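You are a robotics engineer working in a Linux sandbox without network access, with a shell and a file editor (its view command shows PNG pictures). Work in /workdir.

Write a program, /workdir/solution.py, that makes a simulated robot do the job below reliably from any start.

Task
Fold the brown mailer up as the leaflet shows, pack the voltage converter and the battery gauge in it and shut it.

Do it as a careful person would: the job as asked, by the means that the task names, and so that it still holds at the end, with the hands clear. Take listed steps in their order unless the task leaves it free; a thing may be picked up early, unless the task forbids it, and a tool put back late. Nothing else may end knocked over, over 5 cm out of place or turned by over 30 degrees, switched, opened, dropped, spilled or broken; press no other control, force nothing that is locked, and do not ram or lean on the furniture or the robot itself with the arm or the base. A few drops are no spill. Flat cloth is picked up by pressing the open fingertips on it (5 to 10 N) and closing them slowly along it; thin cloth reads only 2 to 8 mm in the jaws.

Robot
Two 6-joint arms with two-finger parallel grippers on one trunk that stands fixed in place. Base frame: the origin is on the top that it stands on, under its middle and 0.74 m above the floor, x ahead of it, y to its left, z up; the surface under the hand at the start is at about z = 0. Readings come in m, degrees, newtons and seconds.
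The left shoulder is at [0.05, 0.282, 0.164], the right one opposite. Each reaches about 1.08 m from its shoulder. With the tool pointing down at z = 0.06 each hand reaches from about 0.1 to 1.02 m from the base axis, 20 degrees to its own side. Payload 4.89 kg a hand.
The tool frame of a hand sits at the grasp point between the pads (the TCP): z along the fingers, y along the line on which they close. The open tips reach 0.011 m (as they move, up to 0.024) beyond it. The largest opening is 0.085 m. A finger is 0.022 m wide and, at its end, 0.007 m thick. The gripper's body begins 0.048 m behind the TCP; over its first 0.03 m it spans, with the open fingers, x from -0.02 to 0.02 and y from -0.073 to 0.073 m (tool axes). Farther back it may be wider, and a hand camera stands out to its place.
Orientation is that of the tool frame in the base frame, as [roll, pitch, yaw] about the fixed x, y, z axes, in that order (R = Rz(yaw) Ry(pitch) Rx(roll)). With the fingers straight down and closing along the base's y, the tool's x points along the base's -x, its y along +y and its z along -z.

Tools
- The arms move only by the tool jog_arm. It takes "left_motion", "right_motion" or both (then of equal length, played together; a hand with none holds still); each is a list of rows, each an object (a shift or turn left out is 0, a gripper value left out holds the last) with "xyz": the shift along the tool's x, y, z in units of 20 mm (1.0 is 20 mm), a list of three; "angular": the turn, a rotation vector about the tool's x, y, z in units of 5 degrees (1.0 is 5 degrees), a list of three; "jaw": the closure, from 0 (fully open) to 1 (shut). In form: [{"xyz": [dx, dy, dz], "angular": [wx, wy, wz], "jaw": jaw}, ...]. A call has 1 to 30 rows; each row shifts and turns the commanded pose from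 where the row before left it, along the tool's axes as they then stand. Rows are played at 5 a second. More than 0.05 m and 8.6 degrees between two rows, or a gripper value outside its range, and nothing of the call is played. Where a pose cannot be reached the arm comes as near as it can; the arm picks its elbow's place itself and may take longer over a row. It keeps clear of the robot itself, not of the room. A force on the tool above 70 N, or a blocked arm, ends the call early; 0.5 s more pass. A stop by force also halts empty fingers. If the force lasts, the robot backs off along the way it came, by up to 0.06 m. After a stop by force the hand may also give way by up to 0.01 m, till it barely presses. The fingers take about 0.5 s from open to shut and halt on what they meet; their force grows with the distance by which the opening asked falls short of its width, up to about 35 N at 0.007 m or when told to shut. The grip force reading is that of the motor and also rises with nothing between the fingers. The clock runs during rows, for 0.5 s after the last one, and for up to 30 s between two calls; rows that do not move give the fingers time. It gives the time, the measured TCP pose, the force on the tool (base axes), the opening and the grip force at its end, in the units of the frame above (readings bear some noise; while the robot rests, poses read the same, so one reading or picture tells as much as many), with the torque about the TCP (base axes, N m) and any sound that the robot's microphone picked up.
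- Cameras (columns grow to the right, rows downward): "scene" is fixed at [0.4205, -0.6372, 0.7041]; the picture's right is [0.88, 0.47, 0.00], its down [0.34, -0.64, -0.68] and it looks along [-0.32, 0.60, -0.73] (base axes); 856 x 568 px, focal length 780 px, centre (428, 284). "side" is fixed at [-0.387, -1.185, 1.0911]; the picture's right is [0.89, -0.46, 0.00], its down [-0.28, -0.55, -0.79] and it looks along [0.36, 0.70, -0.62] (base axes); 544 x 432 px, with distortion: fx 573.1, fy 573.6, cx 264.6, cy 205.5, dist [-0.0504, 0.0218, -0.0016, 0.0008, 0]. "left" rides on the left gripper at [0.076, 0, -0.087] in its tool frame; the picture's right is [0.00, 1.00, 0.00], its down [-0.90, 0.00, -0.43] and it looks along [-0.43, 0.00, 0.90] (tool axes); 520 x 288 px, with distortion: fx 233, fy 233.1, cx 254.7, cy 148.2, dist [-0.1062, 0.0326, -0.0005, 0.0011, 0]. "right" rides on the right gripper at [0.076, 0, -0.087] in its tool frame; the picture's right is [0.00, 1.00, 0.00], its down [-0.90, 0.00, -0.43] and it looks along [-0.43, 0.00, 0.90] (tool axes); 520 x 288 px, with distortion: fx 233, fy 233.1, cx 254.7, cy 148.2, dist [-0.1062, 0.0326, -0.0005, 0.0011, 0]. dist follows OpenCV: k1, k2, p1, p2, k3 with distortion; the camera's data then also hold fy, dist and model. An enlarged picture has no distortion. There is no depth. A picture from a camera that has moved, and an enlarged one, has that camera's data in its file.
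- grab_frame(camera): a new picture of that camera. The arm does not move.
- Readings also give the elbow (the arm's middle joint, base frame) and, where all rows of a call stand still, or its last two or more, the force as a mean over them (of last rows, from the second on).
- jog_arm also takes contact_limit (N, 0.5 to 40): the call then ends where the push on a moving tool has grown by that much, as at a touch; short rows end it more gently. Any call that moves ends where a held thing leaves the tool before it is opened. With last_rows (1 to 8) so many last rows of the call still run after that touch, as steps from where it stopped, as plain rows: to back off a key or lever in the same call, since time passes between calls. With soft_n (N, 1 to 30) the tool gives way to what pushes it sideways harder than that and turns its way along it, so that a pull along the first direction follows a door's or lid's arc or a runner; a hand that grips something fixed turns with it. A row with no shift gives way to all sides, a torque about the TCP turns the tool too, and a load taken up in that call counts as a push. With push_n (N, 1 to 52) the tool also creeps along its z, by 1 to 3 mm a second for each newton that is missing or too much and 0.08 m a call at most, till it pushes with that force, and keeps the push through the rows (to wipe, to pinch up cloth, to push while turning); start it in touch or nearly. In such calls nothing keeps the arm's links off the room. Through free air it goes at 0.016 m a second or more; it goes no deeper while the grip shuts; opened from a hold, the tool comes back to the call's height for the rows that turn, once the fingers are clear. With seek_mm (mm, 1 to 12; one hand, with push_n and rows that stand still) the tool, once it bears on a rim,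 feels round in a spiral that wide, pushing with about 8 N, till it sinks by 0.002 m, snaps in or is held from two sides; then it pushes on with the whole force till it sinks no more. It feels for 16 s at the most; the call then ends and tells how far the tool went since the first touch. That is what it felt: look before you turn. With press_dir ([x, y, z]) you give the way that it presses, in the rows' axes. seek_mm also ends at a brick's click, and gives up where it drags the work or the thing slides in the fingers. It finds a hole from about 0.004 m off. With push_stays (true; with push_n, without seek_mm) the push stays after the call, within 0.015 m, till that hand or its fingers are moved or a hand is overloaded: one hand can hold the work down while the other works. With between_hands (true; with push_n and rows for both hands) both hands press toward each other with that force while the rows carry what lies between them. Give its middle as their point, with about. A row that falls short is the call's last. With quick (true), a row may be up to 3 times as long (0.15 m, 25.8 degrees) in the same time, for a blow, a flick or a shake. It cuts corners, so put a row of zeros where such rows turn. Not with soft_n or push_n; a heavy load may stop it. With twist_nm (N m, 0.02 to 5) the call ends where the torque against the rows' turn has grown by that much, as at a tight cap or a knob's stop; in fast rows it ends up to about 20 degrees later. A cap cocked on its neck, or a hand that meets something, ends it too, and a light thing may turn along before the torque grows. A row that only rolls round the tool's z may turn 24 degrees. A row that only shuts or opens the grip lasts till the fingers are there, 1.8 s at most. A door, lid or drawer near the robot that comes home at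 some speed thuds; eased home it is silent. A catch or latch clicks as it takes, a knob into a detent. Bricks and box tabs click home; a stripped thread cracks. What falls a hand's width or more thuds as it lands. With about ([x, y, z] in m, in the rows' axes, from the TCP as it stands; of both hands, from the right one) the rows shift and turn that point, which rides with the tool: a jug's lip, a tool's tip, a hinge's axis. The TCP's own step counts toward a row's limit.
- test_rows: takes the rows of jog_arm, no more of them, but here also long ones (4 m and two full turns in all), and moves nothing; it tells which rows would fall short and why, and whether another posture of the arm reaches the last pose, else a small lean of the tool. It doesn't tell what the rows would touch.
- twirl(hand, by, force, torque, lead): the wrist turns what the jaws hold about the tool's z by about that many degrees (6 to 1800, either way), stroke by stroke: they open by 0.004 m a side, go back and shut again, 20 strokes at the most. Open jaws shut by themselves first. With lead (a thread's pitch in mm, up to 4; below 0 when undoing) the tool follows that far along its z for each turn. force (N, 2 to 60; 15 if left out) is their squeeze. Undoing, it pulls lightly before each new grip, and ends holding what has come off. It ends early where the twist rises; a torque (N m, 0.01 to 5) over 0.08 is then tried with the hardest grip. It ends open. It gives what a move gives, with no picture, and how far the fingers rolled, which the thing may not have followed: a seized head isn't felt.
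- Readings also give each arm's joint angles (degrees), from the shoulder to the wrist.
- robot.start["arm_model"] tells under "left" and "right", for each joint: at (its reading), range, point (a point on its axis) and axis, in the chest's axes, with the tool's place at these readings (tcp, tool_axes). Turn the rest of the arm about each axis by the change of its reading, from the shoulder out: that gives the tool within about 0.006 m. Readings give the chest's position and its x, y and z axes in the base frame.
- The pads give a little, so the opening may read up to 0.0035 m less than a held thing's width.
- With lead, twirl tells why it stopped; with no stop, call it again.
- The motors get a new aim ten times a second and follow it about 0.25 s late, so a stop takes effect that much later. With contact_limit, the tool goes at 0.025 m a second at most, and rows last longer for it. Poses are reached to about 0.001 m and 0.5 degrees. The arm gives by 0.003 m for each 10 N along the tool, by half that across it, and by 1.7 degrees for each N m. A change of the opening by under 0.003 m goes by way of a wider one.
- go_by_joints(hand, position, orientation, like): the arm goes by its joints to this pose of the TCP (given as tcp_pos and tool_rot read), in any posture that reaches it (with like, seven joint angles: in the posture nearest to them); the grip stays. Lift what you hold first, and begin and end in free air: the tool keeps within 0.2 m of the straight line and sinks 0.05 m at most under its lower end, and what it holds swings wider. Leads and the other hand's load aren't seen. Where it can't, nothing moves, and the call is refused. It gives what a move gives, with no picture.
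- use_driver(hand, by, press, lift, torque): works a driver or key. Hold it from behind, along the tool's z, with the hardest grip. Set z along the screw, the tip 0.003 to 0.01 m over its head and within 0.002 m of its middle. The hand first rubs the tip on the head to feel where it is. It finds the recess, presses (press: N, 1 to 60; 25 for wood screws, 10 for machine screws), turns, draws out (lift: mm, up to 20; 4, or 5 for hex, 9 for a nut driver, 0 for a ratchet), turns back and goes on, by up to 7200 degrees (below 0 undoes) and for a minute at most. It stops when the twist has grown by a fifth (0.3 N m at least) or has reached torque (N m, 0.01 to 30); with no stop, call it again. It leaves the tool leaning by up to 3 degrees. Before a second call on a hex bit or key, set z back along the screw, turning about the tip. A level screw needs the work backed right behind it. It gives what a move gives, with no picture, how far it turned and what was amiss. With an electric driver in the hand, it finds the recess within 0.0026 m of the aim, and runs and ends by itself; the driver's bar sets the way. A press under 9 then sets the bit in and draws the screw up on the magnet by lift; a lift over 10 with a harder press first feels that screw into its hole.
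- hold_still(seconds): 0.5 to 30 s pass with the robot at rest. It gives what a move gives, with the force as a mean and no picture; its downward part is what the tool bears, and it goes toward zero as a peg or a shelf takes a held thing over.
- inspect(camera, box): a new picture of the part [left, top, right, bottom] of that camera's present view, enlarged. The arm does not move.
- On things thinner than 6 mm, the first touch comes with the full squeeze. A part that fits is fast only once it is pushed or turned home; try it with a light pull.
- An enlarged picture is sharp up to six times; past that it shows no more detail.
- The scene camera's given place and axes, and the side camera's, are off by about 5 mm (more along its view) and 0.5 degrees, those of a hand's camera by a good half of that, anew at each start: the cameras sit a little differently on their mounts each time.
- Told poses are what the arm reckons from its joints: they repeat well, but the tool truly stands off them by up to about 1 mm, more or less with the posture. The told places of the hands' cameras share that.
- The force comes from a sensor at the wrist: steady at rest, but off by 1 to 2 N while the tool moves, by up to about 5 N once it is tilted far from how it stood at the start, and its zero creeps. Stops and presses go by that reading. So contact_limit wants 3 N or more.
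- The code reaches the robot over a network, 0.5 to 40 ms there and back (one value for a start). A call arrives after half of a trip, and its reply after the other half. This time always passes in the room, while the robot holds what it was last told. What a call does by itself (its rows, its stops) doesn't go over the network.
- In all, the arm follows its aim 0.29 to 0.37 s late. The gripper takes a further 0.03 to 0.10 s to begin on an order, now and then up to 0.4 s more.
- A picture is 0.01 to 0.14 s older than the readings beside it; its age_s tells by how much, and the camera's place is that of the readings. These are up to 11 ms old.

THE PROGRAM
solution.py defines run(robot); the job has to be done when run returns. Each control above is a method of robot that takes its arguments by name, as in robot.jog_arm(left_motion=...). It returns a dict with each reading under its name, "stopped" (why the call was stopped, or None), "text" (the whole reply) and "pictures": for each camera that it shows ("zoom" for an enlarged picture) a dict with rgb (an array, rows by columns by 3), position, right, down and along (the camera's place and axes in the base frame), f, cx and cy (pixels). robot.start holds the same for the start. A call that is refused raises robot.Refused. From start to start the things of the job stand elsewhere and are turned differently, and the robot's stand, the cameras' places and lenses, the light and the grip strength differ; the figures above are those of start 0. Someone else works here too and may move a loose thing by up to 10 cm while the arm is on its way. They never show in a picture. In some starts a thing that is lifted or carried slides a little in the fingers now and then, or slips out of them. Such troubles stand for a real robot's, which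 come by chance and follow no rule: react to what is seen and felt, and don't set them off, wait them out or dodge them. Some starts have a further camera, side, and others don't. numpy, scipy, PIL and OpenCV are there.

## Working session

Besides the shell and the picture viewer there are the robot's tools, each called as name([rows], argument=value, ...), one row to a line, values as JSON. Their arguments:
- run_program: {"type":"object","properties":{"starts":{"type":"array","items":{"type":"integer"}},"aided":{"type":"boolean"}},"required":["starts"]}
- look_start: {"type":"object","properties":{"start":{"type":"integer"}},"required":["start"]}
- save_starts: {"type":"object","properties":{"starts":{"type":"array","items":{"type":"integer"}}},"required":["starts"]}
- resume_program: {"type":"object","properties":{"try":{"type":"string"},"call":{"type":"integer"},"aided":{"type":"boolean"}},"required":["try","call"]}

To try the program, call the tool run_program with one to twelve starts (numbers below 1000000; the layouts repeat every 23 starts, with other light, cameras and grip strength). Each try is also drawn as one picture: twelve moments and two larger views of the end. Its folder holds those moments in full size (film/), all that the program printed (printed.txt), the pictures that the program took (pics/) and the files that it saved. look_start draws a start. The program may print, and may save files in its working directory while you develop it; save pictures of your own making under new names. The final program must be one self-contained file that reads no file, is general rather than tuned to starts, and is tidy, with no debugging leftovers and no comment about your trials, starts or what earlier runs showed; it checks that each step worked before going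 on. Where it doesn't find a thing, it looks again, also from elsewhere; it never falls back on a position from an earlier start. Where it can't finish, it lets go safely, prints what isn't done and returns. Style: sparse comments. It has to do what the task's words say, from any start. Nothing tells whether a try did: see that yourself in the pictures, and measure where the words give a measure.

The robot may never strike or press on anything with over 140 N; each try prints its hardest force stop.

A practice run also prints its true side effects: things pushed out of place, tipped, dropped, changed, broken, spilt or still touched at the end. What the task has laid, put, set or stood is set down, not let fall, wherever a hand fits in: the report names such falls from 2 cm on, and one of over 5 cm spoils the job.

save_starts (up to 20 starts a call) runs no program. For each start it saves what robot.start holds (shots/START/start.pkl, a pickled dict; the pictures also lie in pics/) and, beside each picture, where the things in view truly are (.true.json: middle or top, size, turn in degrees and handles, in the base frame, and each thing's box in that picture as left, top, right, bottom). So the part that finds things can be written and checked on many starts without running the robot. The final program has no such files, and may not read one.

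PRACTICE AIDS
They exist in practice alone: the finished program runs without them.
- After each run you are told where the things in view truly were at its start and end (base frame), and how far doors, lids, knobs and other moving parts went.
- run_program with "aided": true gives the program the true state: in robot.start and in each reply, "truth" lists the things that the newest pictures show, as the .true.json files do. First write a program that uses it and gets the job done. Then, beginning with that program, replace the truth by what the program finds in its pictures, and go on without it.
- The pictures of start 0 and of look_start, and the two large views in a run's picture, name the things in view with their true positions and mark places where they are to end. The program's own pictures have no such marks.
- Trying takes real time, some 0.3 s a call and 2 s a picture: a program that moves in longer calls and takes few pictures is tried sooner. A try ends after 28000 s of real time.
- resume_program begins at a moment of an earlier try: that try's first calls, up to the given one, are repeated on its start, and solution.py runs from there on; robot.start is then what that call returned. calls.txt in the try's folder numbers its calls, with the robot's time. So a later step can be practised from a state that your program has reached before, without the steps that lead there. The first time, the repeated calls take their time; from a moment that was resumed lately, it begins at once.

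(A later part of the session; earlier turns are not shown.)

```bash
cd /workdir; cat src/45_plan.py
```

```text
# ---- planning: which hand works where, and where the mailer has to lie for it

GOOD, FAIR = 0.012, 0.003  # room that is sought, and room that will do
GIVE = vec(0, 0, 0, 0.009)  # card yields, so a hand may come that much nearer to it
WALL = ('outer', 'top', 'inner')
REST = {hand: (vec(0.46, 0.47 * s, 0.38), upright(-X), 0.0) for hand, s in SIDE.items()}
PARKED = {hand: bulk(hand, [pose]) for hand, pose in REST.items()}
SHOULDERS = np.array([(0.06 + 0.15 * cos(a), s * (0.42 + 0.15 * sin(a)), 0.164, 0.06) for s in (1, -1) for a in range(-130, -54, 15)])
STAND = np.vstack([POST, ARM_FEET, SHOULDERS, *(all_balls(hand, [pose]) for hand, pose in REST.items())])


def placed(balls, source, target):
    return np.column_stack([source.local(balls[:, :3]) @ target.R.T + target.centre, balls[:, 3]])


class Step:
    """The ways, in order of liking, to do a part of some work with the leading or the helping hand."""

    def __init__(self, leading, paths, card, moved=NOTHING):
        self.leading, self.paths = leading, list(paths)
        self.tall = np.vstack([card[card[:, 2] > 0.1] - GIVE / 2, moved[moved[:, 2] > 0.2]])
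        self.rooms = [gap(hand_balls(sampled(path))[:, PADS:], card - GIVE) for path in self.paths]

    def ways(self, leader, source, place, room, space, enough):
        """(room, path, the balls that the arm sweeps) of each way that has enough room with the mailer at a place."""
        hand, hard = leader if self.leading else OTHER[leader], np.vstack([room, placed(self.tall, source, place)])
        for path, inherent in zip(self.paths, self.rooms):
            if inherent >= enough:
                poses = [carried(pose, source, place) for pose in sampled(path)]
                free = min(inherent, clearance(hand, poses, hard, PARKED[OTHER[hand]], enough=enough))
                if free >= enough and len(space):
                    free = min(free, gap(arm_balls(hand, poses)[0], space))
                if free >= enough:
                    yield free, path, bulk(hand, sampled(poses, 6))


class Work:
    """Steps of both hands; space is where the card moves, bearing what needs the table under it, apart two sets of balls
    (one of the mailer, one fixed) that must not meet."""

    def __init__(self, mailer, end, steps, space=NOTHING, bearing=(), apart=(NOTHING, NOTHING), hands=tuple(SIDE)):
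        self.mailer, self.end, self.steps, self.space, self.apart, self.hands = mailer, end, steps, space, apart, hands
        self.bearing = np.array([(*point, 0) for point in (mailer.centre, *bearing)])
        self.most = min(max(step.rooms) for step in steps)

    def choose(self, hand, place, room, bench, enough, cap):
        """The least room and a path for each step, with the mailer at this place; None if there is less than enough."""
        space = placed(self.space, self.mailer, place)
        limit = min(cap, gap(space, np.vstack([room, POST, ARM_FEET])), gap(placed(self.apart[0], self.mailer, place), self.apart[1]))
        if limit < enough or not bench.holds(placed(self.bearing, self.mailer, place), 0.012):
            return None
        ways, best = [], None
        for step in self.steps:
            ways.append(list(step.ways(hand, self.mailer, place, room, space[space[:, 2] > 0.09], enough)))
            if not ways[-1]:
                return None
        for least, first, bodies in ways[0]:
            least, paths = min(least, limit), [first]
            for others in ways[1:]:
                most, chosen = enough - 0.001, None
                for free, path, balls in others:
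                    if least >= enough and most < cap and free > most + 0.001:
                        free = min(free, gap(balls, bodies))
                        most, chosen = (free, path) if free > most + 0.001 else (most, chosen)
                least, paths = min(least, most), paths + [chosen]
            if least >= enough:
                best, enough = (least, paths), least + 0.001
        return best


def moving(mailer, panel, angles):
    """The balls of the card that rises off the table as a crease takes these angles."""
    balls = np.vstack([mailer.folded({panel: angle}).balls() for angle in angles])
    return balls[balls[:, 2] > 0.008]


def tipped(back):
    """With its back wall only a little up, the mailer rests on its lid."""
    return {'back': back, 'floor': -back}


def holding(mailer, end, leans=(25, 15, 8, 0), tilt=0):
    """The helping hand pinches the front wall, sets it upright and may tilt the mailer about its own end."""
    paths, pivot, card = [], mailer.at(end * HINGE_U, 0, 0), mailer.balls(without=['front'])
    for path in front_grips(mailer, end, leans):
        erect = swung(path[-1], mailer.at(0, -HINGE_V, CARD / 2), mailer.u, mailer.folds['front'] - 89)
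        paths.append(path + [erect, swung(erect, pivot, end * mailer.v, tilt)])
    tilted = np.column_stack([(card[:, :3] - pivot) @ turn(end * mailer.v, tilt).T + pivot, card[:, 3]])
    return Step(False, paths, card, tilted)


def front_works(mailer):
    """The wall is pried up in line with the hand that holds the floor down, else the blank would turn about that hand."""
    swing, card = moving(mailer, 'front', (30, 60, 90, 135)), mailer.balls(without=['front'])
    for u in (0.03, -0.03, 0.06, -0.06):
        steps = [Step(False, press_paths([mailer.at(u, 0.02, CARD)], mailer.v), np.vstack([card, swing])),
                 Step(True, pry_paths(mailer, u), card), Step(True, front_paths(mailer, np.sign(u) * vec(-0.035, -0.06, 0.06, 0.035)), card)]
        yield Work(mailer, 0, steps, swing)


def crease_works(mailer):
    pivot, angles = mailer.at(0, HINGE_V, CARD / 2), np.arange(5, 56, 5) + mailer.folds['floor']
    tilted = np.vstack([mailer.folded(tipped(a)).balls() for a in (20, 40, 55)])
    for end in (1, -1):
        swings = [path + [swung(path[-1], pivot, -mailer.u, max(0, a)) for a in angles] for path in front_grips(mailer, end, (0, 15, 28))]
        spots = [mailer.at(-end * u, 0.09, CARD) for u in (0.07, 0.04)]
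        steps = Step(True, swings, mailer.balls(without=['front'])), Step(False, press_paths(spots, -end * mailer.u), tilted)
        yield Work(mailer, end, steps, tilted[tilted[:, 2] > 0.008], spots)


def back_works(mailer):
    height, mailer = 0.03 - 0.07 * sin(mailer.folds['floor']), mailer.folded({'floor': 0})
    swing = moving(mailer, 'back', (mailer.folds['back'], 30, 50, 70, 90, 105, 120, 135, 148))
    lid = ['back', 'lid', 'flap', *itertools.product(('wing', 'back ear'), (1, -1))]
    for end, u in itertools.product((1, -1), (0.15, 0.18)):
        spot = mailer.at(-end * u, 0, CARD)
        steps = Step(True, back_paths(mailer, end), mailer.balls(without=lid)), Step(False, press_paths([spot], -end * mailer.u, height), swing)
        yield Work(mailer, end, steps, swing, [spot], (moving(mailer, 'back', [88]), STAND))


def loose_ears(mailer, end):
    return [(name, end) for name in ('back ear', 'front ear') if mailer.folds[name, end] < 75]


def end_works(mailer, ends):
    for end in ends:
        ears, wall = [('back ear', end), ('front ear', end)], [(name, end) for name in WALL]
        erect, sweeps = mailer.folded({'front': 89, 'back': min(91, mailer.folds['back'])}), []
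        for ear in loose_ears(mailer, end):
            sweeps.append(Step(True, sweep_paths(erect, ear, 160 if ear[0] == 'back ear' else 150), erect.balls(without=[ear])))
            erect = erect.folded({ear: 90})
        rolled = erect.folded(dict.fromkeys(wall, 90))
        steps = [holding(mailer, -end, (15, 25, 8, 0), 12 * (mailer.folds['outer', end] < 8)),
                 Step(True, roll_paths(erect, end), erect.balls(without=ears + wall)), *sweeps,
                 Step(True, flap_paths(erect, end, 87.5, [0]), erect.balls(without=['flap'])),
                 Step(True, top_paths(rolled, end, 0.0815, -0.005, (0, 10), (10, 20)), rolled.balls())]
        yield Work(mailer, end, steps, moving(mailer, ('outer', end), (15, 45, 70, 90)), [mailer.at(-end * HINGE_U, 0, 0), mailer.at(end * 0.06, 0, 0)])


def wing_works(mailer, ends):
    for end in ends:
        wing = 'wing', end
        yield Work(mailer, end, [holding(mailer, -end), Step(True, sweep_paths(mailer, wing, 168), mailer.balls(without=[wing]))])


def flap_works(mailer):
    for end in (1, -1):
        yield Work(mailer, end, [holding(mailer, -end), Step(True, flap_paths(mailer, end, 90, range(0, 81, 5)), mailer.balls(without=['flap']))])


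def shut_works(mailer):
    swing = moving(mailer.folded({'flap': 100}), 'lid', (0, 25, 50, 75))
    for end in (1, -1):
        steps = [Step(False, top_paths(mailer, -end, 0.0895, 0, (25, 15), (0, 15, 25)), swing),
                 Step(True, shut_paths(mailer, end), mailer.balls(without=['lid', 'flap', ('wing', 1), ('wing', -1)])),
                 Step(True, square_paths(mailer, end), mailer.folded({'lid': 90, 'flap': 90}).balls())]
        yield Work(mailer, end, steps, bearing=[mailer.at(-end * 0.0895, 0, 0)])


def best_work(works, place, room, bench, enough, cap):
    """(room, work, leading hand, paths) with the most room, or None."""
    best = None
    for work in works:
        for hand in work.hands:
            found = work.choose(hand, place, room, bench, enough, cap)
            if found:
                best, enough = (found[0], work, hand, found[1]), found[0] + 0.001
                if found[0] >= cap:
                    return best
    return best


def room_map(mailer, fixed, xs, ys, yaws):
    """The room round the card for each turn and place of a grid."""
    cell, card = (xs[1] - xs[0]) / 4, mailer.local(mailer.balls()[:, :3])
    gx, gy, gz = np.arange(xs[0] - 0.3, xs[-1] + 0.3, cell), np.arange(ys[0] - 0.3, ys[-1] + 0.3, cell), np.arange(0, card[:, 2].max() + 0.01, 0.01)
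    field = np.full((len(gz), len(gx), len(gy)), AMPLE, 'f4')
    for *middle, radius in fixed:
        i, j, k = [slice(*np.searchsorted(axis, (c - radius - AMPLE, c + radius + AMPLE))) for axis, c in zip((gx, gy, gz), middle)]
        distance = np.sqrt((gx[i, None] - middle[0]) ** 2 + (gy[j] - middle[1]) ** 2 + (gz[k, None, None] - middle[2]) ** 2)
        field[k, i, j] = np.minimum(field[k, i, j], distance - radius - CARD / 2)
    cells = [np.rint((card @ turn(Z, yaw).T + (0.3, 0.3, 0)) / (cell, cell, 0.01)).astype(int) for yaw in yaws]
    return np.array([np.min([field[k, i::4, j::4][:len(xs), :len(ys)] for i, j, k in points], 0) for points in cells])


def ways_from(mailer, bench, room, most=400):
    """Ways (lists of places) on which the mailer can slide to free places on the table, the shortest first."""
    xs, ys = [c + 0.01 * np.arange(int((low - c) * 100) - 1, int((high - c) * 100) + 2)
              for c, low, high in zip(mailer.centre, np.minimum(mailer.centre[:2], (0.06, -0.24)), np.maximum(mailer.centre[:2], (0.38, 0.24)))]
    # A hand that only presses on the flat blank cannot turn it.
    yaws = mailer.yaw + (np.arange(-180, 181, 5) if mailer.folds['front'] > 45 else np.zeros(1))
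    rooms = room_map(mailer, np.vstack([room, STAND]), xs, ys, yaws)
    for (k, yaw), (i, x) in itertools.product(enumerate(yaws), enumerate(xs)):
        if not bench.holds(PANELS['floor'][3] @ turn(Z, yaw).T + x * X, -0.018):
            rooms[k, i] = -1
    rooms = np.pad(rooms, 1, constant_values=-1)
    start = len(yaws) // 2 + 1, abs(xs - mailer.centre[0]).argmin() + 1, abs(ys - mailer.centre[1]).argmin() + 1
    moves = [(move, np.linalg.norm(move)) for move in itertools.product((-1, 0, 1), repeat=3) if any(move)]
    queue, came = [(0, start, None)], {}
    while queue:
        cost, cell, before = heapq.heappop(queue)
        if cell not in came:
            came[cell] = before
            for (k, i, j), length in moves:
                near = cell[0] + k, cell[1] + i, cell[2] + j
                # Card that starts against something may only move away from it.
                if near not in came and rooms[near] > max(-0.5, min(0.004, max(rooms[cell] - 0.001, rooms[start] - 0.002))):
                    heapq.heappush(queue, (cost + length * (1 + 300 * max(0, GOOD - rooms[near])), near, cell))
    goals = [cell for cell in came if cell != start and rooms[cell] > min(0.007, rooms[start] + 0.004)]
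    for cell in goals[::len(goals) // most + 1]:
        way = []
        while cell:
            way.append(mailer.moved(xs[cell[1] - 1], ys[cell[2] - 1], yaws[cell[0] - 1]))
            cell = came[cell]
        yield way[::-1]


def slide_path(way, room, hops=3):
    """The first stretch of a way that one grip can do, if new grips can do the rest: (place, hand, path) or None."""
    mailer, best = way[0], (1, None, None)
    card = mailer.balls(without=['front', 'floor']) - GIVE
    card = card[card[:, 2] > 0.008]

    def free(hand, grip, place):
        poses = [carried(pose, mailer, place) for pose in grip[:2]]
        return (clearance(hand, poses, room, PARKED[OTHER[hand]], enough=0.006) >= 0.006
                and gap(all_balls(hand, poses), placed(card, mailer, place)) > GOOD)

    for grip, hand in itertools.product(sliding_grips(mailer), SIDE):
        count = next((n for n, place in enumerate(way) if not free(hand, grip, place)), len(way))
        best = max(best, (count, hand, grip), key=lambda b: b[0])
        if count == len(way):
            break
    count, hand, grip = best
    if grip and (count == len(way) or hops > 1 and slide_path(way[count - 1:], room, hops - 1)):
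        return way[count - 1], hand, grip + [carried(grip[-1], mailer, place) for place in way[1:count]]
    return None


def find_place(works, mailer, room, bench, enough, shunned):
    """A slide toward the nearest place with good room for one of the works, else toward the best; or None."""
    best = None
    for way in ways_from(mailer, bench, room):
        found = not any(way[-1].near(other, 0.03, 20) for other in shunned) and best_work(works, way[-1], room, bench, enough, GOOD)
        slide = found and slide_path(way, room)
        if slide:
            best, enough = slide, found[0] + 0.001
            if found[0] >= min(GOOD, found[1].most) - 0.001:
                break
    return best
```

```bash
cd /workdir; cat src/50_job.py
```

```text
# ---- the job

MIDDLE = vec(0.2, 0, 0)
SEEN = 0.13  # the least agreement of the pictures with a mailer that is where it is thought to be
STANDS_OUT = 0.4  # the least contrast of a thing with what is round it


def walls(end, *angles):
    return {(name, end): angle for name, angle in zip(WALL, angles)}


class Hands:
    """Looking, and the small moves that all steps share."""

    def __init__(self, robot):
        self.robot, self.rig = robot, Rig(robot)
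        self.mounts = {hand: np.zeros(6) for hand in SIDE}
        self.mailer, self.bench, self.fixed, self.things = None, None, NOTHING, {}
        self.load, self.shunned, self.doubted = None, [], None

    def room(self, without=None):
        return np.vstack([self.fixed] + [thing.balls(0.009, 0.011) for thing in self.things.values() if thing is not without])

    def obstacles(self):
        return np.vstack([self.room(), self.mailer.balls() if self.mailer else NOTHING])

    def travel(self, hand, pose):
        self.rig.travel(hand, pose, self.obstacles(), self.load)

    def park(self, hand):
        if np.linalg.norm(self.rig.aim[hand][0] - REST[hand][0]) > 0.01:
            self.travel(hand, REST[hand])

    def snap(self, hand):
        picture = self.robot.grab_frame(camera=hand)['pictures'][hand]
        return View(hand, picture, np.vstack([POST, ARM_FEET, *(all_balls(h, [self.rig.aim[h]]) for h in SIDE)]), self.mounts)

    def look(self, hand, target, side, distance=0.36, tilts=(22, 8, 35)):
        """A picture of a point, from as near to the given side as the hand can get; None if it cannot."""
        hard, bodies = self.obstacles(), self.rig.bodies(OTHER[hand])
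        for roll, tilt in itertools.product((0, 30, -30, 60, -60, 90, -90, 135, -135, 180), tilts):
            pose = viewpoint(target, distance, turn(Z, roll) @ unit(side), tilt)
            if clearance(hand, [pose], hard, bodies) > 0.02 and self.rig.route(hand, pose, hard, tries=0):
                self.travel(hand, pose)
                return self.snap(hand)
        return None

    def look_round(self, target, side, **options):
        views = []
        for hand, s in SIDE.items():
            views.append(self.look(hand, target, side + 0.8 * s * Y, **options))
            self.park(hand)
        return [view for view in views if view]

    def overview(self):
        views = []
        for hand, s in SIDE.items():
            for x, y, tilt in (0.2, 0.2, 0), (0.24, 0, 0), (0, 0.12, -28):
                pose = viewpoint(vec(x, y * s, 0), 0.47, -X, tilt)
                if self.rig.route(hand, pose, self.obstacles(), tries=0):
                    self.travel(hand, pose)
                    views.append(self.snap(hand))
            self.park(hand)
        return views

    def survey(self):
        paths = {}
        for hand, pose in self.rig.aim.items():
            up = shifted(pose, max(0, 0.34 - pose[0][2]) * Z)
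            paths[hand] = through([pose] + around_shoulder(hand, [up] + between(up, REST[hand], 0.03), 0))
        if not self.rig.play(paths):
            raise Trouble('the hands were stopped on their way from the start')
        views = self.overview()
        blank = search_mailer(views, Mailer(*MIDDLE[:2], 0), (0.22, 0.32), np.arange(-180, 180, 2.5))
        views += self.look_round(blank.at(0, 0.04, 0), X)
        self.mailer = refine(views, blank, calibrate=list(SIDE), windows=(5, 4, 3, 2, 2))
        if agreement(views, self.mailer) < SEEN:
            raise Trouble('the flat mailer is not in sight')
        self.bench = Bench(views)
        self.fixed = np.vstack([self.bench.leaflet_balls(), self.bench.tray.balls(0.006, 0.006, hollow=True) if self.bench.tray else NOTHING])
        self.things = {thing.size: thing for score, thing in self.bench.find_things(views, self.mailer, SIZES) if score > STANDS_OUT}

    def locate(self, scans=(), views=None):
        """Finds the mailer anew, and the angles of the creases named in scans."""
        for side in (-self.mailer.v, -self.mailer.v, self.mailer.u, -self.mailer.u, self.mailer.v):
            views = views or self.look_round(self.mailer.at(0, 0.02, 0.03), side)
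            if views:
                found = find_mailer(views, self.mailer, scans)
                if agreement(views, found) < SEEN + 0.03:
                    found = find_mailer(views, found, scans, swing=180)
                if agreement(views, found) >= SEEN:
                    before, self.mailer = self.mailer, found
                    if found.near(before, 0.015, 10):
                        return views
            views = None
        raise Trouble('the mailer is not in sight')

    def approach(self, hand, pose):
        """Goes to a pose over the mailer and makes sure that it still lies there."""
        self.travel(hand, pose)
        self.confirm(hand)

    def confirm(self, hand):
        if self.doubted and self.doubted.near(self.mailer, 0.004, 2):
            self.doubted = None
            return
        views = [self.snap(hand)]
        found = find_mailer(views, self.mailer)
        if agreement(views, found) < 0.6 * SEEN or not found.near(self.mailer, 0.006, 4):
            self.doubted = self.mailer
            raise Trouble('the mailer does not lie where it was')

    def touch_down(self, hand, path):
        self.rig.move(hand, path[1])
        if not self.rig.touch(hand, -0.016 * Z):
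            raise Trouble('nothing under the hand that should press on the mailer')

    def hold_down(self, hand, path, force):
        self.approach(hand, path[0])
        self.touch_down(hand, path)
        self.rig.press(hand, force)

    def pinch(self, hand, path):
        self.rig.move(hand, path[1], step=0.006, contact_limit=12)
        self.rig.grip(hand, 1)
        if not 0.001 < self.rig.opening(hand) < 0.006:
            raise Trouble('the fingers did not close on the card')

    def draw_back(self, hand, distance=0.055):
        """Lets go of what the hand pinches or presses on."""
        rig = self.rig
        if rig.aim[hand][2] > 0.9 and rig.opening(hand) > 0.001:
            rig.grip(hand, jaw_for(0.03))
        rig.move(hand, shifted(rig.aim[hand], -distance * rig.aim[hand][1][:, 2]), step=0.02)
        rig.resync(hand)

    def clear_off(self):
        """Takes both hands away from the mailer."""
        for hand in SIDE:
            if gap(hand_balls([self.rig.aim[hand]]), self.obstacles()) < 0.008:
                self.draw_back(hand)
        for hand in sorted(SIDE, key=lambda h: not self.rig.route(h, REST[h], self.obstacles(), tries=0)):
            self.park(hand)

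    def arrange(self, make_works):
        """Slides the mailer to where one of the works can be done: (work, leading hand, paths)."""
        for need in (GOOD - 0.003, FAIR, FAIR, FAIR, 0):
            works, room = list(make_works(self.mailer)), self.room()
            best = not any(self.mailer.near(place, 0.03, 20) for place in self.shunned) and best_work(works, self.mailer, room, self.bench, 0, 0.02)
            if best and best[0] >= min(need, best[1].most - 0.002):
                break
            move = find_place(works, self.mailer, room, self.bench, best[0] + 0.002 if best else FAIR, self.shunned)
            if not move:
                break
            self.slide(*move)
            best = None
        if not best:
            raise Trouble('the hands find no room to work')
        return best[1:]

    def slide(self, place, hand, path):
        self.approach(hand, path[0])
        if self.mailer.folds['front'] > 45:
            self.pinch(hand, path)
            self.mailer = place
            self.rig.move(hand, *path[2:], step=0.015, swing=4, carrying=True)
        else:
            self.touch_down(hand, path)
            self.mailer = place
            level = [shifted(pose, self.rig.aim[hand][0] - path[2][0]) for pose in sampled(path[2:], 13)]
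            self.rig.play({hand: (level[:1] * 5 + level[1:])[:30]}, carrying=True, push_n=18, press_dir=(path[2][1].T @ -Z).tolist())
            self.rig.resync(hand)
        self.draw_back(hand)
        self.locate()


class Job(Hands):
    def __init__(self, robot):
        super().__init__(robot)
        self.packed, self.counted = {}, False

    def angle(self, name):
        return self.mailer.folds[name]

    def open_ends(self):
        return [end for end in (1, -1) if self.angle(('outer', end)) < 80]

    def expect(self, folds):
        self.mailer = self.mailer.folded(folds)

    def settled_force(self, hand, path):
        self.rig.play({hand: path + path[-1:] * 2})
        return self.rig.force(hand)

    def pry(self, hand, pose):
        """Raises the flat front wall by rubbing a fingertip up its edge, pressed toward the crease."""
        rig, out, R = self.rig, -self.mailer.v, pose[1]
        hinge = self.mailer.at(self.mailer.local(pose[0])[0], -HINGE_V, CARD / 2)
        self.travel(hand, pose)
        ground = rig.aim[hand][0][2] - reach_of(1) if rig.touch(hand, -0.012 * Z, step=0.0015) else 0
        if rig.force(OTHER[hand])[2] < 20:
            rig.press(OTHER[hand], 32)
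        zero = self.settled_force(hand, [(vec(*pose[0][:2], ground + 0.0008 + reach_of(1)), R, 1)])
        if not rig.touch(hand, -0.016 * out, step=0.001):
            raise Trouble("the finger did not meet the front wall's edge")
        tip = rig.aim[hand][0] + R @ tip_corner(R, 1, -out) - hinge
        radius, low = tip @ out, np.degrees(np.arctan2(tip[2], tip @ out))
        force, done = self.settled_force(hand, [rig.aim[hand]]) - zero, 0
        for angle in (0, 0, 8, 16, 26, 38, 50):
            radius -= np.clip((12.5 - force @ (cos(done) * out + sin(done) * Z)) / 3500, -0.002, 0.003)
            arc = [tip_at(hinge + radius * (cos(a) * out + sin(a) * Z), R, -out) for a in np.linspace(done, angle, 4) + low]
            force, done = self.settled_force(hand, arc) - zero, angle
            if angle and np.linalg.norm(force) < 3:
                raise Trouble("the finger lost the front wall's edge")
        rig.move(hand, shifted(rig.aim[hand], 0.028 * out), step=0.005)
        self.expect({'front': 17})

    def fold_front(self):
        _, hand, (press, pry, stroke) = self.arrange(front_works)
        self.hold_down(OTHER[hand], press, 32)
        if self.angle('front') < 14:
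            self.pry(hand, pry[0])
        self.travel(hand, stroke[0])
        self.rig.move(hand, *stroke, step=0.01)
        self.expect({'front': 77})
        self.rig.wait(10)
        self.rig.move(hand, *stroke[:9:-1], shifted(stroke[9], -0.02 * self.mailer.v))

    def crease_back(self):
        """With the back wall held down, lifts the floor by the front wall, so that the lid then stands off the table."""
        _, hand, (swing, press) = self.arrange(crease_works)
        self.approach(hand, swing[0])
        self.pinch(hand, swing)
        self.travel(OTHER[hand], press[0])
        self.touch_down(OTHER[hand], press)
        self.rig.press(OTHER[hand], 25)
        self.rig.move(hand, *swing[2:], step=0.01, swing=4)
        self.rig.wait(2)
        self.rig.move(hand, *swing[:5:-1], step=0.01, swing=4)
        self.expect(tipped(21))

    def fold_back(self):
        _, hand, (stroke, press) = self.arrange(back_works)
        self.hold_down(OTHER[hand], press, 35)
        self.expect({'floor': 0})
        self.travel(hand, stroke[0])
        self.rig.move(hand, *stroke[:7], step=0.012)
        self.rig.move(hand, *stroke[7:37], step=0.02)
        self.expect({'back': 94, 'front': 69, ('back ear', 1): -33, ('back ear', -1): -33})
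        self.rig.move(hand, *stroke[37:46], step=0.004)
        self.rig.wait(20)
        self.rig.move(hand, *stroke[46:])

    def sweep(self, hand, panel, path, rest):
        self.travel(hand, path[0])
        self.rig.move(hand, *path[:-9], step=0.01)
        self.expect({panel: rest})
        self.rig.wait(4)
        self.rig.move(hand, *path[-9:])

    def hold_front(self, hand, path):
        self.approach(hand, path[0])
        self.pinch(hand, path)
        self.rig.move(hand, path[3])
        self.expect({'front': 89, 'back': min(91, self.angle('back'))})

    def close_end(self):
        """Folds both ears in, rolls the end panel over them and presses its tab home."""
        work, hand, (hold, roll, *sweeps, flap, seat) = self.arrange(lambda mailer: end_works(mailer, self.open_ends()))
        rig, helper, end = self.rig, OTHER[hand], work.end
        ears = loose_ears(self.mailer, end)
        self.hold_front(helper, hold)
        for ear, path in zip(ears, sweeps):
            self.sweep(hand, ear, path, 88)
        # Leaning outward, the back wall would lift its ear into the rolled wall's way; leaning inward, its wing.
        self.travel(hand, flap[0])
        self.pinch(hand, flap)
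        self.expect({'back': 87.5})
        self.draw_back(hand)
        view = ears and self.look(hand, self.mailer.at(end * EAR_U, 0, 0.04), -self.mailer.v, distance=0.3)
        if view:
            self.mailer = fit_mailer([view], self.mailer, [scan(ear, -40, 110, 5) for ear in ears])
        if any(self.angle(ear) < 68 for ear in ears):
            raise Trouble('an ear is not folded in')
        self.travel(hand, roll[0])
        clicks = rig.clicks
        rig.move(helper, hold[4], swing=3)
        rig.move(hand, roll[1], step=0.015)
        rig.move(helper, hold[3], swing=2)
        rig.move(hand, *roll[1:], step=0.008)
        self.expect(walls(end, 51, 35, 71))
        locked = any(self.lock_tab(hand, roll[-4:], clicks) for _ in range(2))
        self.draw_back(hand, 0.06)
        if not locked:
            raise Trouble("the wall's tab did not click home")
        self.expect({**walls(end, 90, 85, 95), ('front ear', end): 90, ('back ear', end): 90})
        self.travel(hand, seat[0])
        rig.move(hand, seat[1])
        rig.touch(hand, -0.014 * Z, force=12, step=0.001)
        self.draw_back(hand, 0.03)

    def lock_tab(self, hand, closing, clicks):
        """Strokes down the rolled wall with a light squeeze, which draws the inner wall's tab into its slot."""
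        rig = self.rig
        if rig.aim[hand][0][2] < closing[-1][0][2] - 0.002:
            rig.grip(hand, closing[0][2])
            rig.move(hand, *closing, step=0.008)
        rig.grip(hand, jaw_for(0.0055), 3)
        for _ in range(8):
            if rig.clicks == clicks and rig.force(hand)[2] < 42:
                rig.play({hand: [shifted(rig.aim[hand], -0.003 * Z)] * 2})
        rig.move(hand, shifted(rig.aim[hand], (rig.measured(hand)[0][2] - rig.aim[hand][0][2]) * Z), step=0.003)
        return rig.clicks > clicks

    def end_scans(self):
        scans = []
        for end in self.open_ends():
            curls = itertools.product(range(0, 61, 10), ((0, 0), (15, 25), (35, 71)))
            scans.append([walls(end, outer, *curl) for outer, curl in curls] + [walls(end, 90, 85, 95)])
            scans += [scan((name, end), -40, 110, 5) for name in ('front ear', 'back ear')]
        return scans

    def bend_wing(self):
        ends = [end for end in (1, -1) if self.angle(('wing', end)) < 87]
        work, hand, (hold, path) = self.arrange(lambda mailer: wing_works(mailer, ends))
        self.hold_front(OTHER[hand], hold)
        self.sweep(hand, ('wing', work.end), path, 93)

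    def bend_flap(self):
        _, hand, (hold, path) = self.arrange(flap_works)
        self.hold_front(OTHER[hand], hold)
        self.travel(hand, path[0])
        self.pinch(hand, path)
        self.rig.move(hand, *path[2:])
        self.expect({'back': 89, 'flap': 39})
        self.rig.wait(3)
        self.rig.move(hand, *path[-2:-10:-1])
        self.draw_back(hand)

    def shut_lid(self):
        _, hand, (press, stroke, square) = self.arrange(shut_works)
        self.hold_down(OTHER[hand], press, 30)
        self.travel(hand, stroke[0])
        for first in range(0, len(stroke), 4):
            if not self.rig.go(hand, *stroke[first:first + 4], step=0.005, contact_limit=25):
                self.rig.move(hand, *stroke[first::-1])
                raise Trouble('the lid jams')
        self.expect({'lid': 89, 'flap': 90})
        self.rig.touch(hand, -0.012 * Z, force=12)
        self.rig.wait(2)
        self.draw_back(hand)
        self.travel(hand, square[0])
        self.rig.move(hand, square[1])
        self.rig.touch(hand, square[2][0] - square[1][0], force=5, step=0.0015)
        self.rig.move(hand, square[0])

    def transfers(self, thing, spots, height, hands=tuple(SIDE), enough=0.001):
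        """The ways to take a block to one of the spots: (room, hand, grip, spot)."""
        hard = np.vstack([self.room(thing), self.mailer.balls()])
        hard = hard[hard[:, 2] > 0.004] - GIVE
        for hand, grip in itertools.product(hands, thing_grips(thing)):
            room = clearance(hand, grip, hard, PARKED[OTHER[hand]], enough=enough)
            for spot in spots if room >= enough else ():
                free = min(room, clearance(hand, set_down(grip[1], thing, spot, height), hard, PARKED[OTHER[hand]], enough=enough))
                if free >= enough:
                    yield min(free, 0.015), hand, grip, spot

    def carry_thing(self, thing, spots, height):
        """Takes a block to the best of the spots and returns that spot."""
        rig = self.rig
        way = max(self.transfers(thing, spots, height), key=lambda way: way[0], default=None)
        if way is None:
            raise Cramped('no hand can take the thing there')
        _, hand, grip, spot = way
        self.travel(hand, grip[0])
        self.check_thing(hand, thing)
        held = self.grasp(hand, thing, grip[1])
        balls = thing.balls(0.009, 0.01)
        self.load = np.column_stack([(balls[:, :3] - held[0]) @ held[1], balls[:, 3]])
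        over, down = [(*pose[:2], 1.0) for pose in set_down(held, thing, spot, height)]
        try:
            rig.move(hand, (*grip[0][:2], 1.0), step=0.02, carrying=True)
            self.travel(hand, over)
            if self.in_mailer(spot):
                self.confirm(hand)
            if rig.go(hand, shifted(down, 0.012 * Z), step=0.005, contact_limit=6, carrying=True):
                rig.touch(hand, -0.02 * Z, force=4, step=0.0015)
            if rig.opening(hand) < 0.01:
                raise Trouble('the thing slipped from the fingers')
            if rig.aim[hand][0][2] > down[0][2] + 0.028:
                raise Trouble('the thing met something on its way down')
        except Trouble:
            if rig.opening(hand) > 0.01:
                rig.move(hand, shifted(rig.aim[hand], 0.03 * Z), carrying=True)
                self.travel(hand, (*grip[0][:2], 1.0))
                rig.touch(hand, held[0] - grip[0][0] - 0.008 * Z, force=4, step=0.003)
            raise
        finally:
            rig.grip(hand, jaw_for(rig.opening(hand) + 0.009))
            self.load = None
            rig.move(hand, shifted(rig.aim[hand], max(0, over[0][2] - rig.aim[hand][0][2]) * Z), step=0.02)
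        return spot

    def check_thing(self, hand, thing):
        """Makes sure from close by that a block still lies where it did, unless it has only just been found."""
        counted, self.counted = self.counted, False
        (score, seen), = self.bench.find_things([self.snap(hand)], self.mailer, [thing.size], thing.centre, (0.06, 0.06), 0.001)
        self.note_thing(thing, seen, score)
        shift = abs((seen.centre - thing.centre) @ turn(Z, thing.yaw))
        if not counted and (score < STANDS_OUT or shift[0] > 0.01 or shift[1] > 0.005 or abs(wrap(seen.yaw - thing.yaw, 180)) > 12):
            del self.things[thing.size]
            raise Trouble('a thing does not lie where it was')

    def grasp(self, hand, thing, pose):
        rig = self.rig
        del self.things[thing.size]
        rig.move(hand, shifted(pose, 0.022 * Z), step=0.005, contact_limit=10)
        if rig.touch(hand, -0.022 * Z, force=5):
            if rig.aim[hand][0][2] > pose[0][2] + 0.008:
                rig.move(hand, shifted(pose, 0.06 * Z))
                raise Trouble('a finger came down on the thing')
            rig.move(hand, shifted(rig.aim[hand], 0.002 * Z))
        held = rig.aim[hand]
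        rig.grip(hand, 1)
        if not 0.012 < rig.opening(hand) < 0.045:
            rig.grip(hand, pose[2])
            rig.move(hand, shifted(pose, 0.06 * Z))
            raise Trouble('the fingers did not close on the thing')
        return held

    def note_thing(self, thing, seen, score):
        pass

    def in_mailer(self, thing):
        u, v, _ = self.mailer.local(thing.centre)
        return not self.open_ends() and abs(u) < HINGE_U and abs(v) < HINGE_V

    def take_stock(self):
        """Searches for the things that are not accounted for; packed holds how far along the mailer those in it lie."""
        def near():
            return self.locate(views=self.look_round(self.mailer.at(0, 0, 0.01), -self.mailer.v, tilts=(8, 0, 22)))

        views = []
        for search in (near, self.overview):
            if len(self.things) + len(self.packed) == 2:
                return
            views += search()
            for score, thing in self.bench.find_things(views, self.mailer, SIZES):
                if score > STANDS_OUT and thing.size not in (*self.things, *self.packed):
                    if self.in_mailer(thing):
                        self.packed[thing.size] = self.mailer.local(thing.centre)[0]
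                    elif search is not near:
                        self.things[thing.size], self.counted = thing, True
        if len(self.things) + len(self.packed) < 2:
            raise Trouble('the converter or the gauge is not in sight')

    def in_the_way(self):
        card, tray = self.mailer.balls(), self.bench.tray
        return [thing for thing in self.things.values() if not (tray and tray.covers(thing.centre))
                and (np.linalg.norm(thing.centre - MIDDLE) < 0.215 or gap(thing.balls(0.009, 0.009), card) < 0.025)]

    def clear_place(self):
        self.take_stock()
        if self.in_the_way():
            self.put_aside(self.in_the_way()[0])

    def put_aside(self, thing):
        others = np.vstack([self.room(thing), self.mailer.balls(), POST, ARM_FEET])
        grid = itertools.product(np.arange(0.1, 0.36, 0.02), np.sign(thing.centre[1]) * np.arange(0.2, 0.37, 0.02), range(0, 360, 45))
        spots = [Block((x, y), yaw, thing.length, thing.width) for x, y, yaw in grid if self.bench.holds(vec(x, y), 0.05)]
        spots = [spot for spot in spots if np.linalg.norm(spot.centre - MIDDLE) > 0.23 and gap(spot.balls(0.009, 0.009, 0.02), others) > 0.02]
        spots.sort(key=lambda spot: np.linalg.norm(spot.centre - vec(0.27, np.sign(spot.centre[1]) * 0.3, 0)))
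        self.things[thing.size] = self.carry_thing(thing, spots[:40], 0.04)

    def pack(self):
        self.take_stock()
        if not self.things:
            return
        thing, ends = self.things[max(self.things)], [-np.copysign(1, u) for u in self.packed.values()] or [1, -1]

        def works(mailer):
            hard, card = self.room(thing) - GIVE, mailer.balls(without=['floor'])
            for hand, grip in itertools.product(SIDE, thing_grips(thing)):
                if clearance(hand, grip, hard, PARKED[OTHER[hand]]) > GOOD:
                    step = Step(True, [set_down(grip[1], thing, slot, 0.08) for slot in slots(mailer, thing, ends)], card)
                    if max(step.rooms) >= FAIR:
                        yield Work(mailer, 0, [step], apart=(card, all_balls(hand, grip)), hands=[hand])

        if not any(works(self.mailer)):
            return self.put_aside(thing)
        self.arrange(works)
        self.carry_thing(thing, slots(self.mailer, thing, ends), 0.08)

    def steps(self):
        """In order: what is to be done, how, whether it is done, and the creases to read afterwards."""
        wings = ('wing', 1), ('wing', -1)
        backs = [tipped(angle) for angle in np.arange(0, 40, 1.5)] + [{'back': angle, 'floor': 0} for angle in np.arange(26, 106, 2)]
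        return [('clearing the work place', self.clear_place, lambda: len(self.things) == 2 and not self.in_the_way(), None),
                ('folding the front wall', self.fold_front, lambda: self.angle('front') > 62, lambda: [scan('front', 0, 100, 4)]),
                ('creasing the back wall', self.crease_back, lambda: self.angle('back') > 10, lambda: [backs]),
                ('folding the back wall', self.fold_back, lambda: self.angle('back') > 82, lambda: [backs]),
                ('rolling the ends', self.close_end, lambda: not self.open_ends(), self.end_scans),
                ('packing', self.pack, lambda: len(self.packed) == 2, None),
                ('bending the wings', self.bend_wing, lambda: min(map(self.angle, wings)) > 86, lambda: [scan(wing, 0, 110, 4) for wing in wings]),
                ('bending the tuck flap', self.bend_flap, lambda: self.angle('flap') > 25, lambda: [scan('flap', -24, 70, 4)]),
                ('shutting the lid', self.shut_lid, lambda: self.angle('lid') > 80, lambda: [scan('lid', 0, 94, 2)])]

    def do(self, name, step, done, scans):
        self.shunned = []
        for _ in range(8):
            if done():
                return
            failed = False
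            try:
                step()
            except Trouble as trouble:
                print(f'{name}: {trouble}')
                self.shunned += [self.mailer] * isinstance(trouble, Cramped)
                failed = True
            self.clear_off()
            if scans or failed:
                self.locate(scans() if scans else ())
        if not done():
            raise Trouble(f'{name} did not work')


def run(robot):
    job = Job(robot)
    steps = job.steps()
    try:
        job.survey()
        while steps:
            job.do(*steps[0])
            del steps[0]
        print('The mailer is folded, packed and shut.')
    except (Trouble, robot.Refused) as trouble:
        print(f"Stopped, since {trouble}. Not done: {', '.join(step[0] for step in steps)}.")
        with contextlib.suppress(Trouble, robot.Refused):
            job.clear_off()
```

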